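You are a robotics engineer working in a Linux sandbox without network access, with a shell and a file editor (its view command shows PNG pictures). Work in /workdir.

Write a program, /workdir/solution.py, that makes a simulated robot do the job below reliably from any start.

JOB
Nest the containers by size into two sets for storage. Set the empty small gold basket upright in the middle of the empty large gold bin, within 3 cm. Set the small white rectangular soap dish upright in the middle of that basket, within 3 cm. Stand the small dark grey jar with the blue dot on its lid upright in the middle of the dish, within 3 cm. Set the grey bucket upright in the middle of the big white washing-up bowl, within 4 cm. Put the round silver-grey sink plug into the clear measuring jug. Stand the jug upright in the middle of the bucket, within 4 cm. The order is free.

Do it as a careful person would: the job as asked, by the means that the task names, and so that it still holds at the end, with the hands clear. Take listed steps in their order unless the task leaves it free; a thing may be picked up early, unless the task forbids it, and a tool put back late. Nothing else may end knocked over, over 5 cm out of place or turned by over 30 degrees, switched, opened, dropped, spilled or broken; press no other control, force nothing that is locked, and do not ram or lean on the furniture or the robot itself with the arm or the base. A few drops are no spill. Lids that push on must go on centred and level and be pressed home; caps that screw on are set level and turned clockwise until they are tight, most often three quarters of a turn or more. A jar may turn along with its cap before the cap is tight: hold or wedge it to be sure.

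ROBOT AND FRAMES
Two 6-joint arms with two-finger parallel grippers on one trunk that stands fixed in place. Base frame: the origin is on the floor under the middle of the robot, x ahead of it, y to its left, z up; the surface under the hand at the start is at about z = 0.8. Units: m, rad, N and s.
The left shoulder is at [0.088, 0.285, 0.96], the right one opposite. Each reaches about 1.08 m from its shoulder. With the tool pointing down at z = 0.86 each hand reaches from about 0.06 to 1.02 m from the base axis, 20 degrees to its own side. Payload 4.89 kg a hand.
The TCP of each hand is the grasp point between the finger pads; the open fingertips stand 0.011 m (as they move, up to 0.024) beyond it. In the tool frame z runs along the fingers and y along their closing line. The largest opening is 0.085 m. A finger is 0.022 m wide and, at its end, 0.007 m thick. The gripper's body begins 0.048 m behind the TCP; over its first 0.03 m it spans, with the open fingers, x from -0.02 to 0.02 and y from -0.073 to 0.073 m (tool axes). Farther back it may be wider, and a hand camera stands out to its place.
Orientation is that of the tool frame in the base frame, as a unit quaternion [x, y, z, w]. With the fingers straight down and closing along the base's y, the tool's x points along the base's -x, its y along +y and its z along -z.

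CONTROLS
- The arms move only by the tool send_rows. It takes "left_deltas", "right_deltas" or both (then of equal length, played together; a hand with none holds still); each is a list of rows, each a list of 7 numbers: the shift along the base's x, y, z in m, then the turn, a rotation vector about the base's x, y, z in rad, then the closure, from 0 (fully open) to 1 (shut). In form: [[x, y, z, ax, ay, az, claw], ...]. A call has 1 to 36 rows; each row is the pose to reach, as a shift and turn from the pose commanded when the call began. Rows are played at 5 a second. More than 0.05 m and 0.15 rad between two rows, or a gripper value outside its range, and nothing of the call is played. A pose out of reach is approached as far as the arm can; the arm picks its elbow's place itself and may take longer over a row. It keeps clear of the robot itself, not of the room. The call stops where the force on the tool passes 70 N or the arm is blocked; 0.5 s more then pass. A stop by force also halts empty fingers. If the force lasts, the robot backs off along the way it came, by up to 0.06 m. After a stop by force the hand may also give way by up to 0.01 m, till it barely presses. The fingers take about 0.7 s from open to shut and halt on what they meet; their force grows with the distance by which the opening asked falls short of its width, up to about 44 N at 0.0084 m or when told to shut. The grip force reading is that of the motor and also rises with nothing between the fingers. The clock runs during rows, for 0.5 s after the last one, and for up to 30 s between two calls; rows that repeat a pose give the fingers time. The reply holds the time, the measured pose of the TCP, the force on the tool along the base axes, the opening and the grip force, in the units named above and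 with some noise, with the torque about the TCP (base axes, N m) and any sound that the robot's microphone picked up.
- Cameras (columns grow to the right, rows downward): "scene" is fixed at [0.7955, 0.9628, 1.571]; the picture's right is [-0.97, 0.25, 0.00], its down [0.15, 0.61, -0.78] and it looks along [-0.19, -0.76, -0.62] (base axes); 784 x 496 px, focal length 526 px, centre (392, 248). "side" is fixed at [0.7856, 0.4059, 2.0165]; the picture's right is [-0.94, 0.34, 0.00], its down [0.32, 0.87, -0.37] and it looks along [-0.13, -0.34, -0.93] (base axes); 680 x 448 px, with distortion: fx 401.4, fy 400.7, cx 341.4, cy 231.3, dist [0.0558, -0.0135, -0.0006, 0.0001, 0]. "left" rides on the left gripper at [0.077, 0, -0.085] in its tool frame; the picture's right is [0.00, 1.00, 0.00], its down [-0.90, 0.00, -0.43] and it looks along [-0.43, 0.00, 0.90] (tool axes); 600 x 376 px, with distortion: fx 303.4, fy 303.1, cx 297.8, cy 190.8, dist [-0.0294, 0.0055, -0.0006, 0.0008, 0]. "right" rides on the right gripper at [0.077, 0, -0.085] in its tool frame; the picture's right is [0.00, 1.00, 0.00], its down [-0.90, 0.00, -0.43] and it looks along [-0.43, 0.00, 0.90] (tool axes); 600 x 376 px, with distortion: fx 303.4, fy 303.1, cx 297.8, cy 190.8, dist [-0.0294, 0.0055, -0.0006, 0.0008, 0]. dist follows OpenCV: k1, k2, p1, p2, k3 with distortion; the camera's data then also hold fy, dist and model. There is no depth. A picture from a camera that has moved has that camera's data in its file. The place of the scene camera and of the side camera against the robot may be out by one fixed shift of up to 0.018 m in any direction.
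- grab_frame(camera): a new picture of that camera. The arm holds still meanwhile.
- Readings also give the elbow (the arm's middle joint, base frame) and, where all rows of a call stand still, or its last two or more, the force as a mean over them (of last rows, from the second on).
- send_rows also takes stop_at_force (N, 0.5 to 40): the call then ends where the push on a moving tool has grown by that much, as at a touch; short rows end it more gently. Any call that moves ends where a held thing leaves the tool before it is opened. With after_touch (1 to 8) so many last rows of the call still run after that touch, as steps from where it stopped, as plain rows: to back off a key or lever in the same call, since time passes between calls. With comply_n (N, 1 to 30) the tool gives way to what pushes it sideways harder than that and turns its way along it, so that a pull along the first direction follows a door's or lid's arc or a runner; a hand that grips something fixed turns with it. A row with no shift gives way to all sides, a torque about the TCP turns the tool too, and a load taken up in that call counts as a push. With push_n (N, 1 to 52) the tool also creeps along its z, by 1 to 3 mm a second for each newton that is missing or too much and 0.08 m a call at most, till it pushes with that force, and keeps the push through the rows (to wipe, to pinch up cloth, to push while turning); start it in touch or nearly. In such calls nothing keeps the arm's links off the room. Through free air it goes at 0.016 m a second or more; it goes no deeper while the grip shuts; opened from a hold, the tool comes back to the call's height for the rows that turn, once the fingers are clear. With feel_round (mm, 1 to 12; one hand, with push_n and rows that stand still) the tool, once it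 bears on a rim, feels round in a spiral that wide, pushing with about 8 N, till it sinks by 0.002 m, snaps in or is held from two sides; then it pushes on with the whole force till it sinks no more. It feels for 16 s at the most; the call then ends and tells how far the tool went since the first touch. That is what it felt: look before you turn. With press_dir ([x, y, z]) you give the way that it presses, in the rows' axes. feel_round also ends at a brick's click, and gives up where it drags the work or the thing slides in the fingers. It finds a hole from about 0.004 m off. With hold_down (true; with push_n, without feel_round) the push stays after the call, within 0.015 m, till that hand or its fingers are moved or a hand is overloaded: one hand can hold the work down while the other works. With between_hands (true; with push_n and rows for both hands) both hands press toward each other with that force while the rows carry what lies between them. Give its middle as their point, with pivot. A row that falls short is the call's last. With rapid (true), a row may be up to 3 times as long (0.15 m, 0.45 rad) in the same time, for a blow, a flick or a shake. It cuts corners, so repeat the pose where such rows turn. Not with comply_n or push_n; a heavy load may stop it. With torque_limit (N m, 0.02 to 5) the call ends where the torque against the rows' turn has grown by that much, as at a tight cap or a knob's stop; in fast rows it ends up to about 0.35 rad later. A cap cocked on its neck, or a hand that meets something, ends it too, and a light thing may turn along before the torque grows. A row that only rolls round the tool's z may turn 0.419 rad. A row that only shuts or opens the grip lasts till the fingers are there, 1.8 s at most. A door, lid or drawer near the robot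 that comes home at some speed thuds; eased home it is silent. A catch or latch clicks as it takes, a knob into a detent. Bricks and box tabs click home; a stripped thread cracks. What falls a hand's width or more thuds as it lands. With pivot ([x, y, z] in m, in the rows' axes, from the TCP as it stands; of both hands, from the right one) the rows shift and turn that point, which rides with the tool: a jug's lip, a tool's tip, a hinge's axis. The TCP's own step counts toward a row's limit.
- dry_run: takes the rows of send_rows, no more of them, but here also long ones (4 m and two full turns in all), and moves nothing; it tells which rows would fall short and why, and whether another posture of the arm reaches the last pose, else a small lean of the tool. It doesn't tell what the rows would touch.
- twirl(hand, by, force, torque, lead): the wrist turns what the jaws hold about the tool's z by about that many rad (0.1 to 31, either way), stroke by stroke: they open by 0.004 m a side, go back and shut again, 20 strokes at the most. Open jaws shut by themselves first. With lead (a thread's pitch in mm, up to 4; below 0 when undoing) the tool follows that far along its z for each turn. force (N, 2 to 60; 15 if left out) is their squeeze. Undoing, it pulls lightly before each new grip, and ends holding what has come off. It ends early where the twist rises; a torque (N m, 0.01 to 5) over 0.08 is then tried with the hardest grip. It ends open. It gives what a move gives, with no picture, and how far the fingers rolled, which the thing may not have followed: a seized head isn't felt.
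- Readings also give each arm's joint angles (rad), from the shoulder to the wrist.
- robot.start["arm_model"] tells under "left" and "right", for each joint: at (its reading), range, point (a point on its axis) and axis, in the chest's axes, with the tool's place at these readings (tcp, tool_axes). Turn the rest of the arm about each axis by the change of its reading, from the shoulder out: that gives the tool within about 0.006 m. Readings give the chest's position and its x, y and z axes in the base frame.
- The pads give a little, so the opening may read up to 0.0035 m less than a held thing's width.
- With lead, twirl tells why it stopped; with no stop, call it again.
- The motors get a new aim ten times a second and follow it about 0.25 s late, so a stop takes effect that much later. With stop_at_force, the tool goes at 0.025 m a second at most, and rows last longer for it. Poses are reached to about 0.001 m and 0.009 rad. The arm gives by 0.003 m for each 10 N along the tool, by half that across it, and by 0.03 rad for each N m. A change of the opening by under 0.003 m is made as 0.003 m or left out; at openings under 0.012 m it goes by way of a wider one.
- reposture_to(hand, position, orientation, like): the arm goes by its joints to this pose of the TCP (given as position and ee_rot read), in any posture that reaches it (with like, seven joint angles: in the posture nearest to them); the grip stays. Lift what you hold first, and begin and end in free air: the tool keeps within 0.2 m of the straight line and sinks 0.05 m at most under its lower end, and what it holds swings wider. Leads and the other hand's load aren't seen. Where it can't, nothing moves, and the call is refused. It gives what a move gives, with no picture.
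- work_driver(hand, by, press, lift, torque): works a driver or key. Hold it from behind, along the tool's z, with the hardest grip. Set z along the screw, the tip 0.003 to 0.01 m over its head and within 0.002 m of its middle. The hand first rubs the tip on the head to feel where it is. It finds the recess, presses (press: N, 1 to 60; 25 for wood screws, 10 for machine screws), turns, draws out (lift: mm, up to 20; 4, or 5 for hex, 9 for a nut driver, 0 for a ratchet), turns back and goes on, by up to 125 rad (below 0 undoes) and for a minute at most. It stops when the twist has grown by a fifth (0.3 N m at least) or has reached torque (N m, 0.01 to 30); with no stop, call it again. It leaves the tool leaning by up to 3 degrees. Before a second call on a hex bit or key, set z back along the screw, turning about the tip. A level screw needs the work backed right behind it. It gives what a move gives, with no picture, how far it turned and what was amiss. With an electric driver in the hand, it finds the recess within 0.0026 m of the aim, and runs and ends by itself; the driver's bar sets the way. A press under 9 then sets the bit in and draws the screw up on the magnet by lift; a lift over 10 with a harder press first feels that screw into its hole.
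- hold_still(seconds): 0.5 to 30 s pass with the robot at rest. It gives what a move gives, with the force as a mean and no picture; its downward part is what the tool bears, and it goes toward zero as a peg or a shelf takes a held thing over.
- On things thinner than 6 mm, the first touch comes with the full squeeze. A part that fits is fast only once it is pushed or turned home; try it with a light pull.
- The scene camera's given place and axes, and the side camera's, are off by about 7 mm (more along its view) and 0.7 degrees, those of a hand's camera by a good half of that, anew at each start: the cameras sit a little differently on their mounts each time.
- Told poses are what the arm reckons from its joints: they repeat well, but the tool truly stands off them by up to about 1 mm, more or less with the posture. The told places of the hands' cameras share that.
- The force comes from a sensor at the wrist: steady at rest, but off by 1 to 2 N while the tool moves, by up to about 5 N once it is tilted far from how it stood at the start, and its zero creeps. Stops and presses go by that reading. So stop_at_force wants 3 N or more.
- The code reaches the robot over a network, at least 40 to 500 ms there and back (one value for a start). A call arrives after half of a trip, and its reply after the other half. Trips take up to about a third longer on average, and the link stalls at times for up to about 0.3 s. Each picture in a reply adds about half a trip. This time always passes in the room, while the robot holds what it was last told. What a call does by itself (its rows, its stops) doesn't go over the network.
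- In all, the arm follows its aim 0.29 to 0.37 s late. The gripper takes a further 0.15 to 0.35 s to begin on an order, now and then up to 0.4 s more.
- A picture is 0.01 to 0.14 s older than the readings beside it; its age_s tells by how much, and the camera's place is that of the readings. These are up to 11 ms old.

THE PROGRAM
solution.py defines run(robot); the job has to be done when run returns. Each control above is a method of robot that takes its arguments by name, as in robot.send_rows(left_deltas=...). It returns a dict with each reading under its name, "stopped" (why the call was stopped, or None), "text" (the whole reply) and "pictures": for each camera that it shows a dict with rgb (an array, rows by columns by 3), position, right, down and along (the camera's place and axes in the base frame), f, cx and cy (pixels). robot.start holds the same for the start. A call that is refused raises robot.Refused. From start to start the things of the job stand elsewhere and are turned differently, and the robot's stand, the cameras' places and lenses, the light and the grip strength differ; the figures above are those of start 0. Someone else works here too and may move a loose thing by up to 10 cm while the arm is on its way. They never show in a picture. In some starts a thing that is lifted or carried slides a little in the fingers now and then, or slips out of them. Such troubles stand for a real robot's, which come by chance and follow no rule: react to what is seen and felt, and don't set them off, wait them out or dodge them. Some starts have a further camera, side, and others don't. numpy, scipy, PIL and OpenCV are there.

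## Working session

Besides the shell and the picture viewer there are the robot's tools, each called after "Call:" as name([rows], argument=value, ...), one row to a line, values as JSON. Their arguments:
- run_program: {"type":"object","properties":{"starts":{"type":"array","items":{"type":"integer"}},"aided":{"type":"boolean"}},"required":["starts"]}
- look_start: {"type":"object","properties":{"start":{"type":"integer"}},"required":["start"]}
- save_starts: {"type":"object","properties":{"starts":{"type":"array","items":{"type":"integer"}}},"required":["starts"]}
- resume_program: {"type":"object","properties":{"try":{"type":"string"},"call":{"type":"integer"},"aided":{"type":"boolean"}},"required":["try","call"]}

Start 0 reads:
time_s: 0.0
left_position: [0.507, 0.3747, 1.1816]
left_ee_rot: [0.001, 1.0, 0.0, 0.0]
left_ft_force: [0.0, 0.0, 0.0]
left_moment: [0.0, 0.0, 0.0]
left_width: 0.0853
left_grasp_force: 0.0
left_joint angles: [-0.202, -0.143, 0.0, 1.604, 1.461, 1.571, -0.204]
left_elbow: [0.0019, 0.4011, 1.3809]
right_position: [0.4633, -0.104, 1.1802]
right_ee_rot: [-0.003, 1.0, -0.001, 0.001]
right_ft_force: [0.0, 0.0, 0.0]
right_moment: [0.0, 0.0, 0.0]
right_width: 0.0853
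right_grasp_force: 0.1
right_joint angles: [0.401, 0.009, 0.0, 1.466, 1.477, 1.573, 0.396]
right_elbow: [0.061, -0.4122, 1.3852]
chest position: [0.0, 0.0, 0.9601]
chest axes: [[1.0, 0.0, 0.0], [0.0, 1.0, 0.0], [0.0, 0.0, 1.0]]
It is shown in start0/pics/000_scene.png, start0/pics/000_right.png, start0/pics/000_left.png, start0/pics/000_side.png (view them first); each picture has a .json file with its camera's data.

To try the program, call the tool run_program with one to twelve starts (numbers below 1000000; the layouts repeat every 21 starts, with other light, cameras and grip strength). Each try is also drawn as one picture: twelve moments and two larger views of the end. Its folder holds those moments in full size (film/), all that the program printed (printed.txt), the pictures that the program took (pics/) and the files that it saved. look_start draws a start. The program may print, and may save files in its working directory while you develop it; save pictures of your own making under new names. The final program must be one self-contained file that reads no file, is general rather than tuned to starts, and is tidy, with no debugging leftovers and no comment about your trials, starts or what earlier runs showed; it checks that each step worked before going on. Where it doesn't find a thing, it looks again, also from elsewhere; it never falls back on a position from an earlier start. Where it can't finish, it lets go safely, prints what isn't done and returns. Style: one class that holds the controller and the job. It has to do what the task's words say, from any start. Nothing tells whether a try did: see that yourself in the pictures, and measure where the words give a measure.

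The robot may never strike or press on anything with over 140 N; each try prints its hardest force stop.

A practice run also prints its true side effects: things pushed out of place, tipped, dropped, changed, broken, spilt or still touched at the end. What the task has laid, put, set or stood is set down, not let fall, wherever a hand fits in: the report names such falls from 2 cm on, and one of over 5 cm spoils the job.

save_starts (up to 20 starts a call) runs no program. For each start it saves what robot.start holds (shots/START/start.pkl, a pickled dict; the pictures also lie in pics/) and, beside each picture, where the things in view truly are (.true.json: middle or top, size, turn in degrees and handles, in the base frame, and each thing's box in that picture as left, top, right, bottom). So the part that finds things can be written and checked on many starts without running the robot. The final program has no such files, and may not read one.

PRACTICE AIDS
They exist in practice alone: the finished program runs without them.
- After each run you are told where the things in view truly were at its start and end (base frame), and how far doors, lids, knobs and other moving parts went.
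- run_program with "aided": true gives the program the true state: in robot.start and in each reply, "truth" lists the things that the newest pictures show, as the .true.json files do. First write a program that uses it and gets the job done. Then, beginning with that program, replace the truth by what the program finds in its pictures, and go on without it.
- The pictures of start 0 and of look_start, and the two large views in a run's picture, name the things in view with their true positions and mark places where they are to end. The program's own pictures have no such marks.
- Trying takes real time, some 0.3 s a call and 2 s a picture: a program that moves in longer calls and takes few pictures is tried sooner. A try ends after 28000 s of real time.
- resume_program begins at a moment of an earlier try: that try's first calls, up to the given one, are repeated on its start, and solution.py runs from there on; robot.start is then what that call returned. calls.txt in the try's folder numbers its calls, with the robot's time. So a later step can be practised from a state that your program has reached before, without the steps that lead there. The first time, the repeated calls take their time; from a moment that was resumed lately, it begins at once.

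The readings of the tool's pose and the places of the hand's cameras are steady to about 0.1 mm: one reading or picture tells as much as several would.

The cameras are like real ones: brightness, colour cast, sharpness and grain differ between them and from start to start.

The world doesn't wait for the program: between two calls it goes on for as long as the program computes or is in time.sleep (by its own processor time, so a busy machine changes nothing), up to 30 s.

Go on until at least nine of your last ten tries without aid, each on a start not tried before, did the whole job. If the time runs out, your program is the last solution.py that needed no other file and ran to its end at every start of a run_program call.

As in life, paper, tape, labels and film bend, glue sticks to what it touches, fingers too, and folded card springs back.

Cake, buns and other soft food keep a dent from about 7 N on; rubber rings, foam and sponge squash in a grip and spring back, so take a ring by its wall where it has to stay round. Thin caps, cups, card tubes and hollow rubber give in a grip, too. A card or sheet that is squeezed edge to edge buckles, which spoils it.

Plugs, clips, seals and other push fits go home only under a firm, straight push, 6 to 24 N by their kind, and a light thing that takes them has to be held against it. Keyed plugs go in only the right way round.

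```bash
cd /workdir; ls -laR . | head -60; nproc; free -g; python3 -c "import numpy, scipy, cv2, PIL; print(numpy.__version__, scipy.__version__, cv2.__version__, PIL.__version__)"; python3 --version; pip list 2>/dev/null
```

```text
.:
total 16
drwxr-xr-x  4 agent agent 4096 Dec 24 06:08 .
drwxr-xr-x 22 root  root  4096 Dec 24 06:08 ..
drwxr-xr-x  2 agent agent 4096 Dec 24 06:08 pics
drwxr-xr-x  3 agent agent 4096 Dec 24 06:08 start0

./pics:
total 8
drwxr-xr-x 2 agent agent 4096 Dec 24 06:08 .
drwxr-xr-x 4 agent agent 4096 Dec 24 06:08 ..

./start0:
total 12
drwxr-xr-x 3 agent agent 4096 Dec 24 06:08 .
drwxr-xr-x 4 agent agent 4096 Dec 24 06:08 ..
drwxr-xr-x 2 agent agent 4096 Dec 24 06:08 pics

./start0/pics:
total 1808
drwxr-xr-x 2 agent agent   4096 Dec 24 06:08 .
drwxr-xr-x 3 agent agent   4096 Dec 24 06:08 ..
-rw-r--r-- 1 agent agent    275 Jan  1  1970 000_left.json
-rw-r--r-- 1 agent agent 339984 Jan  1  1970 000_left.png
-rw-r--r-- 1 agent agent    273 Jan  1  1970 000_right.json
-rw-r--r-- 1 agent agent 371131 Jan  1  1970 000_right.png
-rw-r--r-- 1 agent agent    195 Jan  1  1970 000_scene.json
-rw-r--r-- 1 agent agent 652140 Jan  1  1970 000_scene.png
-rw-r--r-- 1 agent agent    276 Jan  1  1970 000_side.json
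-rw-r--r-- 1 agent agent 454572 Jan  1  1970 000_side.png
2
               total        used        free      shared  buff/cache   available
Mem:               3           0           3           0           0           3
Swap:              0           0           0
2.3.5 1.16.1 4.12.0 12.3.0
Python 3.13.15
```

View /workdir/start0/pics/000_scene.png

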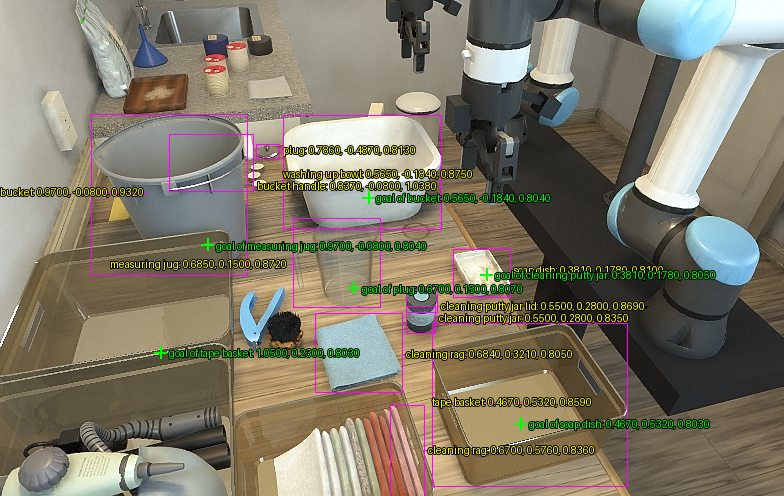

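View /workdir/start0/pics/000_right.png

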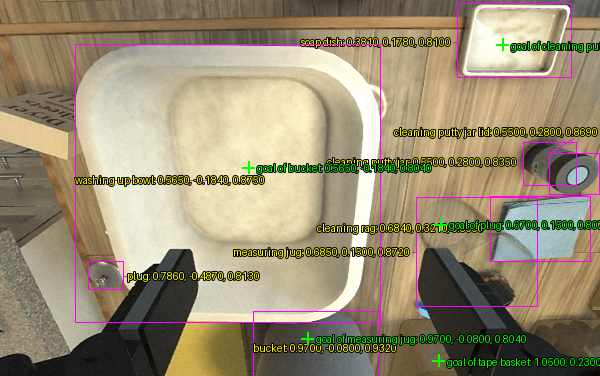

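View /workdir/start0/pics/000_left.png

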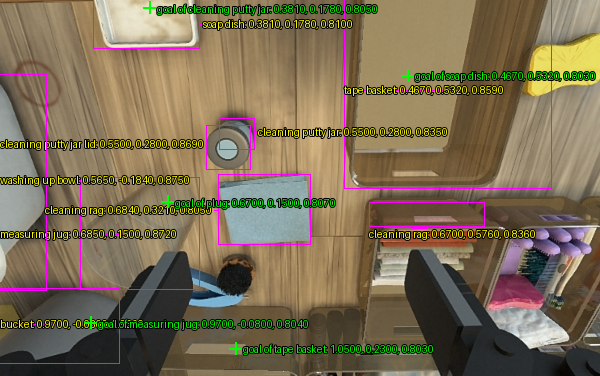

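View /workdir/start0/pics/000_side.png

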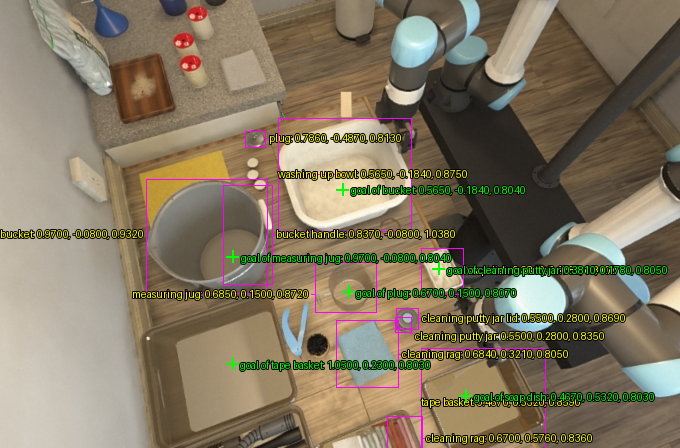

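Call:
save_starts(starts=[0,1,2,3,4,5,6,7,8,9,10,11,12,13,14,15,16,17,18,19])

```text
shots/0: start.pkl, pics/000_scene.true.json, pics/000_right.true.json, pics/000_left.true.json, pics/000_side.true.json
shots/1: start.pkl, pics/000_scene.true.json, pics/000_right.true.json, pics/000_left.true.json, pics/000_side.true.json
shots/2: start.pkl, pics/000_scene.true.json, pics/000_right.true.json, pics/000_left.true.json, pics/000_side.true.json
shots/3: start.pkl, pics/000_scene.true.json, pics/000_right.true.json, pics/000_left.true.json, pics/000_side.true.json
shots/4: start.pkl, pics/000_scene.true.json, pics/000_right.true.json, pics/000_left.true.json, pics/000_side.true.json
shots/5: start.pkl, pics/000_scene.true.json, pics/000_right.true.json, pics/000_left.true.json, pics/000_side.true.json
shots/6: start.pkl, pics/000_scene.true.json, pics/000_right.true.json, pics/000_left.true.json, pics/000_side.true.json
shots/7: start.pkl, pics/000_scene.true.json, pics/000_right.true.json, pics/000_left.true.json, pics/000_side.true.json
shots/8: start.pkl, pics/000_scene.true.json, pics/000_right.true.json, pics/000_left.true.json, pics/000_side.true.json
shots/9: start.pkl, pics/000_scene.true.json, pics/000_right.true.json, pics/000_left.true.json, pics/000_side.true.json
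shots/10: start.pkl, pics/000_scene.true.json, pics/000_right.true.json, pics/000_left.true.json, pics/000_side.true.json
shots/11: start.pkl, pics/000_scene.true.json, pics/000_right.true.json, pics/000_left.true.json, pics/000_side.true.json
shots/12: start.pkl, pics/000_scene.true.json, pics/000_right.true.json, pics/000_left.true.json, pics/000_side.true.json
shots/13: start.pkl, pics/000_scene.true.json, pics/000_right.true.json, pics/000_left.true.json, pics/000_side.true.json
shots/14: start.pkl, pics/000_scene.true.json, pics/000_right.true.json, pics/000_left.true.json, pics/000_side.true.json
shots/15: start.pkl, pics/000_scene.true.json, pics/000_right.true.json, pics/000_left.true.json, pics/000_side.true.json
shots/16: start.pkl, pics/000_scene.true.json, pics/000_right.true.json, pics/000_left.true.json, pics/000_side.true.json
shots/17: start.pkl, pics/000_scene.true.json, pics/000_right.true.json, pics/000_left.true.json, pics/000_side.true.json
start 18: the simulator could not run this start; take another
shots/19: start.pkl, pics/000_scene.true.json, pics/000_right.true.json, pics/000_left.true.json, pics/000_side.true.json
```

```bash
cd /workdir; cat start0/pics/*.json
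```

```text
{"position": [0.4296, 0.3745, 1.2658], "right": [0.0028, 1.0, -0.0012], "down": [0.9023, -0.002, 0.4311], "along": [0.4311, -0.0022, -0.9023], "f": 303.4, "cx": 297.8, "cy": 190.8, "fy": 303.1, "dist": [-0.0294, 0.0055, -0.0006, 0.0008, 0], "model": "radial", "age_s": 0.043}{"position": [0.3864, -0.1037, 1.2652], "right": [-0.0045, 1.0, -0.0022], "down": [0.9016, 0.005, 0.4324], "along": [0.4324, -0.0, -0.9017], "f": 303.4, "cx": 297.8, "cy": 190.8, "fy": 303.1, "dist": [-0.0294, 0.0055, -0.0006, 0.0008, 0], "model": "radial", "age_s": 0.043}{"position": [0.7955, 0.9628, 1.571], "right": [-0.9687, 0.2481, 0.0], "down": [0.155, 0.6053, -0.7808], "along": [-0.1937, -0.7563, -0.6248], "f": 526.5, "cx": 392.0, "cy": 248.0, "age_s": 0.03}{"position": [0.7856, 0.4059, 2.0165], "right": [-0.9389, 0.3442, 0.0], "down": [0.3204, 0.8741, -0.3651], "along": [-0.1256, -0.3428, -0.931], "f": 401.4, "cx": 341.4, "cy": 231.3, "fy": 400.7, "dist": [0.0558, -0.0135, -0.0006, 0.0001, 0], "model": "radial", "age_s": 0.044}
```

```bash
cd /workdir; ls shots/0 shots/0/pics; cat shots/0/pics/000_side.true.json; echo; python3 -c "
import pickle
d=pickle.load(open('shots/0/start.pkl','rb'))
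for k,v in d.items():
    if k=='pictures':
        for c,p in v.items(): print(c,{a:(b if a!='rgb' else (b.shape,b.dtype)) for a,b in p.items()})
    else: print(k,repr(v))
"
```

```text
shots/0:
pics
start.pkl

shots/0/pics:
000_left.json
000_left.png
000_left.true.json
000_right.json
000_right.png
000_right.true.json
000_scene.json
000_scene.png
000_scene.true.json
000_side.json
000_side.png
000_side.true.json
{"time_s": 0.0, "things": [{"name": "tape basket", "centre": [0.467, 0.532, 0.859], "size": [0.186, 0.245, 0.118], "yaw": -90.0, "tilt": 0, "foot_top_z": [0.8, 0.918], "handles": [[0.345, 0.532, 0.907], [0.59, 0.532, 0.907]], "box": [421, 348, 545, 461]}, {"name": "party goods bin", "top": [1.05, 0.23, 0.803], "size": [0.246, 0.279], "yaw": -91.0}, {"name": "soap dish", "centre": [0.381, 0.178, 0.81], "size": [0.125, 0.085, 0.02], "yaw": -90.0, "tilt": 0, "foot_top_z": [0.8, 0.82], "box": [421, 248, 463, 294]}, {"name": "tape basket", "top": [0.467, 0.532, 0.803], "size": [0.157, 0.213], "yaw": -90.0}, {"name": "cleaning putty jar", "centre": [0.55, 0.28, 0.835], "size": [0.054, 0.054, 0.07], "yaw": -90.0, "tilt": 0, "foot_top_z": [0.8, 0.87], "box": [395, 317, 411, 332]}, {"name": "soap dish", "top": [0.381, 0.178, 0.805], "size": [0.115, 0.075], "yaw": -90.0}, {"name": "bucket", "centre": [0.97, -0.08, 0.932], "size": [0.28, 0.276, 0.265], "yaw": -90.0, "tilt": 0, "foot_top_z": [0.8, 1.065], "box": [146, 179, 267, 293]}, {"name": "basin", "top": [0.565, -0.184, 0.804], "size": [0.25, 0.21], "yaw": 179.0}, {"name": "plug", "centre": [0.786, -0.487, 0.813], "size": [0.068, 0.068, 0.027], "yaw": 134.0, "tilt": 0, "foot_top_z": [0.8, 0.827], "handles": [[0.786, -0.487, 0.822]], "box": [245, 131, 265, 147]}, {"name": "measuring jug", "centre": [0.685, 0.15, 0.872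], "size": [0.173, 0.12, 0.145], "yaw": 0.0, "tilt": 0, "foot_top_z": [0.8, 0.945], "handles": [[0.765, 0.15, 0.88]], "box": [315, 262, 376, 312]}, {"name": "bucket", "top": [0.97, -0.08, 0.804], "size": [0.152, 0.152], "yaw": -90.0}, {"name": "cleaning putty jar lid", "centre": [0.55, 0.28, 0.869], "size": [0.058, 0.058, 0.013], "yaw": -90.0, "tilt": 0, "foot_top_z": [0.862, 0.875], "box": [396, 308, 418, 329]}, {"name": "washing up bowl", "centre": [0.565, -0.184, 0.875], "size": [0.36, 0.32, 0.15], "yaw": 179.0, "tilt": 0, "foot_top_z": [0.8, 0.95], "box": [278, 118, 411, 231]}, {"name": "bucket handle", "centre": [0.837, -0.08, 1.038], "handles": [[0.824, -0.08, 1.037]], "moves": "turns", "axis": [0.0, -1.0, 0.0], "pivot": [0.97, -0.08, 1.045], "now": 93.0, "shut_open": [93.0, -93.0], "box": [223, 185, 272, 284]}, {"name": "cleaning rag", "centre": [0.684, 0.321, 0.805], "corners": [[0.753, 0.252, 0.803], [0.744, 0.396, 0.801], [0.62, 0.388, 0.801], [0.63, 0.243, 0.801]], "top_z": 0.817, "own_corners": [[0.62, 0.388, 0.801], [0.619, 0.385, 0.803], [0.616, 0.383, 0.805], [0.625, 0.389, 0.808]], "lies_open": 0.27, "box": [336, 320, 398, 387]}, {"name": "cleaning rag", "centre": [0.67, 0.576, 0.836], "corners": [[0.696, 0.499, 0.804], [0.7, 0.649, 0.806], [0.66, 0.65, 0.875], [0.66, 0.5, 0.873]], "top_z": 0.884, "own_corners": [[0.7, 0.649, 0.806], [0.696, 0.646, 0.805], [0.692, 0.646, 0.804], [0.682, 0.649, 0.804]], "lies_open": 0.11, "box": [387, 416, 422, 464]}]}
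stopped None
text 'time_s: 0.0\nleft_position: [0.507, 0.3747, 1.1816]\nleft_ee_rot: [0.001, 1.0, 0.0, 0.0]\nleft_ft_force: [0.0, 0.0, 0.0]\nleft_moment: [0.0, 0.0, 0.0]\nleft_width: 0.0853\nleft_grasp_force: 0.0\nleft_joint angles: [-0.202, -0.143, 0.0, 1.604, 1.461, 1.571, -0.204]\nleft_elbow: [0.0019, 0.4011, 1.3809]\nright_position: [0.4633, -0.104, 1.1802]\nright_ee_rot: [-0.003, 1.0, -0.001, 0.001]\nright_ft_force: [0.0, 0.0, 0.0]\nright_moment: [0.0, 0.0, 0.0]\nright_width: 0.0853\nright_grasp_force: 0.1\nright_joint angles: [0.401, 0.009, 0.0, 1.466, 1.477, 1.573, 0.396]\nright_elbow: [0.061, -0.4122, 1.3852]\nchest position: [0.0, 0.0, 0.9601]\nchest axes: [[1.0, 0.0, 0.0], [0.0, 1.0, 0.0], [0.0, 0.0, 1.0]]'
time_s 0.0
left_position [0.507, 0.3747, 1.1816]
left_ee_rot [0.001, 1.0, 0.0, 0.0]
left_ft_force [0.0, 0.0, 0.0]
left_moment [0.0, 0.0, 0.0]
left_width 0.0853
left_grasp_force 0.0
left_joint angles [-0.202, -0.143, 0.0, 1.604, 1.461, 1.571, -0.204]
left_elbow [0.0019, 0.4011, 1.3809]
right_position [0.4633, -0.104, 1.1802]
right_ee_rot [-0.003, 1.0, -0.001, 0.001]
right_ft_force [0.0, 0.0, 0.0]
right_moment [0.0, 0.0, 0.0]
right_width 0.0853
right_grasp_force 0.1
right_joint angles [0.401, 0.009, 0.0, 1.466, 1.477, 1.573, 0.396]
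right_elbow [0.061, -0.4122, 1.3852]
chest position [0.0, 0.0, 0.9601]
chest axes [[1.0, 0.0, 0.0], [0.0, 1.0, 0.0], [0.0, 0.0, 1.0]]
scene {'position': array([0.7955, 0.9628, 1.571 ]), 'right': array([-0.9687,  0.2481,  0.    ]), 'down': array([ 0.155 ,  0.6053, -0.7808]), 'along': array([-0.1937, -0.7563, -0.6248]), 'f': 526.5, 'cx': 392.0, 'cy': 248.0, 'age_s': 0.03, 'rgb': ((496, 784, 3), dtype('uint8'))}
right {'position': array([ 0.3864, -0.1037,  1.2652]), 'right': array([-0.0045,  1.    , -0.0022]), 'down': array([0.9016, 0.005 , 0.4324]), 'along': array([ 0.4324, -0.    , -0.9017]), 'f': 303.4, 'cx': 297.8, 'cy': 190.8, 'fy': 303.1, 'dist': array([-0.0294,  0.0055, -0.0006,  0.0008,  0.    ]), 'model': 'radial', 'age_s': 0.043, 'rgb': ((376, 600, 3), dtype('uint8'))}
left {'position': array([0.4296, 0.3745, 1.2658]), 'right': array([ 0.0028,  1.    , -0.0012]), 'down': array([ 0.9023, -0.002 ,  0.4311]), 'along': array([ 0.4311, -0.0022, -0.9023]), 'f': 303.4, 'cx': 297.8, 'cy': 190.8, 'fy': 303.1, 'dist': array([-0.0294,  0.0055, -0.0006,  0.0008,  0.    ]), 'model': 'radial', 'age_s': 0.043, 'rgb': ((376, 600, 3), dtype('uint8'))}
side {'position': array([0.7856, 0.4059, 2.0165]), 'right': array([-0.9389,  0.3442,  0.    ]), 'down': array([ 0.3204,  0.8741, -0.3651]), 'along': array([-0.1256, -0.3428, -0.931 ]), 'f': 401.4, 'cx': 341.4, 'cy': 231.3, 'fy': 400.7, 'dist': array([ 0.0558, -0.0135, -0.0006,  0.0001,  0.    ]), 'model': 'radial', 'age_s': 0.044, 'rgb': ((448, 680, 3), dtype('uint8'))}
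arm_model {'left': {'at': [-0.20228, -0.14399, 0.0, 1.60483, 1.46136, 1.56992, -0.2042], 'range': [[-2.96706, 2.96706], [-1.65806, 1.95477], [0.0, 0.0], [0.03491, 2.86234], [-1.15192, 4.76475], [-2.96706, 2.96706], [-3.05433, 3.05433]], 'point': [[0.06, 0.42, 0.0], [0.0877, 0.2848, 0.0], [0.0877, 0.2848, 0.0], [0.0017, 0.4009, 0.4206], [0.3834, 0.4792, 0.4636], [0.4089, 0.3548, 0.4636], [0.5069, 0.3748, 0.3637]], 'axis': [[0.0, 0.0, -1.0], [-0.2009, 0.9796, 0.0], [0.0, 0.0, 0.0], [-0.2009, 0.9796, 0.0], [0.2009, -0.9796, 0.0], [0.9796, 0.2009, 0.0005], [-0.0007, 0.0007, 1.0]], 'slides': [False, False, False, False, False, False, False], 'tcp': [0.507, 0.3747, 0.2216], 'tool_axes': [[-1.0, 0.0019, -0.0007], [0.0019, 1.0, -0.0007], [0.0007, -0.0007, -1.0]]}, 'right': {'at': [0.4009, 0.00942, 0.0, 1.4666, 1.47742, 1.57307, 0.39584], 'range': [[-2.96706, 2.96706], [-1.65806, 1.95477], [0.0, 0.0], [0.03491, 2.86234], [-1.15192, 4.76475], [-2.96706, 2.96706], [-3.05433, 3.05433]], 'point': [[0.06, -0.42, 0.0], [0.0061, -0.2929, 0.0], [0.0061, -0.2929, 0.0], [0.0609, -0.412, 0.425], [0.4202, -0.2597, 0.4621], [0.3707, -0.1428, 0.4621], [0.463, -0.1039, 0.3622]], 'axis': [[0.0, 0.0, 1.0], [-0.3903, 0.9207, 0.0], [0.0, 0.0, 0.0], [-0.3903, 0.9207, 0.0], [0.3903, -0.9207, 0.0], [-0.9207, -0.3903, -0.0013], [0.0021, -0.0016, -1.0]], 'slides': [False, False, False, False, False, False, False], 'tcp': [0.4633, -0.1041, 0.2202], 'tool_axes': [[-1.0, -0.0051, -0.0021], [-0.0051, 1.0, -0.0017], [0.0021, -0.0016, -1.0]]}}
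```

Call:
save_starts(starts=[20,21,22,23,24,25,26,27,28,29,30,31,32,33,34,35,36,37,38,39])

```text
shots/20: start.pkl, pics/000_scene.true.json, pics/000_right.true.json, pics/000_left.true.json, pics/000_side.true.json
shots/21: start.pkl, pics/000_scene.true.json, pics/000_right.true.json, pics/000_left.true.json, pics/000_side.true.json
shots/22: start.pkl, pics/000_scene.true.json, pics/000_right.true.json, pics/000_left.true.json, pics/000_side.true.json
shots/23: start.pkl, pics/000_scene.true.json, pics/000_right.true.json, pics/000_left.true.json, pics/000_side.true.json
shots/24: start.pkl, pics/000_scene.true.json, pics/000_right.true.json, pics/000_left.true.json, pics/000_side.true.json
shots/25: start.pkl, pics/000_scene.true.json, pics/000_right.true.json, pics/000_left.true.json, pics/000_side.true.json
shots/26: start.pkl, pics/000_scene.true.json, pics/000_right.true.json, pics/000_left.true.json, pics/000_side.true.json
shots/27: start.pkl, pics/000_scene.true.json, pics/000_right.true.json, pics/000_left.true.json, pics/000_side.true.json
shots/28: start.pkl, pics/000_scene.true.json, pics/000_right.true.json, pics/000_left.true.json, pics/000_side.true.json
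shots/29: start.pkl, pics/000_scene.true.json, pics/000_right.true.json, pics/000_left.true.json, pics/000_side.true.json
shots/30: start.pkl, pics/000_scene.true.json, pics/000_right.true.json, pics/000_left.true.json, pics/000_side.true.json
shots/31: start.pkl, pics/000_scene.true.json, pics/000_right.true.json, pics/000_left.true.json, pics/000_side.true.json
shots/32: start.pkl, pics/000_scene.true.json, pics/000_right.true.json, pics/000_left.true.json, pics/000_side.true.json
shots/33: start.pkl, pics/000_scene.true.json, pics/000_right.true.json, pics/000_left.true.json, pics/000_side.true.json
shots/34: start.pkl, pics/000_scene.true.json, pics/000_right.true.json, pics/000_left.true.json, pics/000_side.true.json
shots/35: start.pkl, pics/000_scene.true.json, pics/000_right.true.json, pics/000_left.true.json, pics/000_side.true.json
shots/36: start.pkl, pics/000_scene.true.json, pics/000_right.true.json, pics/000_left.true.json, pics/000_side.true.json
shots/37: start.pkl, pics/000_scene.true.json, pics/000_right.true.json, pics/000_left.true.json, pics/000_side.true.json
shots/38: start.pkl, pics/000_scene.true.json, pics/000_right.true.json, pics/000_left.true.json, pics/000_side.true.json
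start 39: the simulator could not run this start; take another
```

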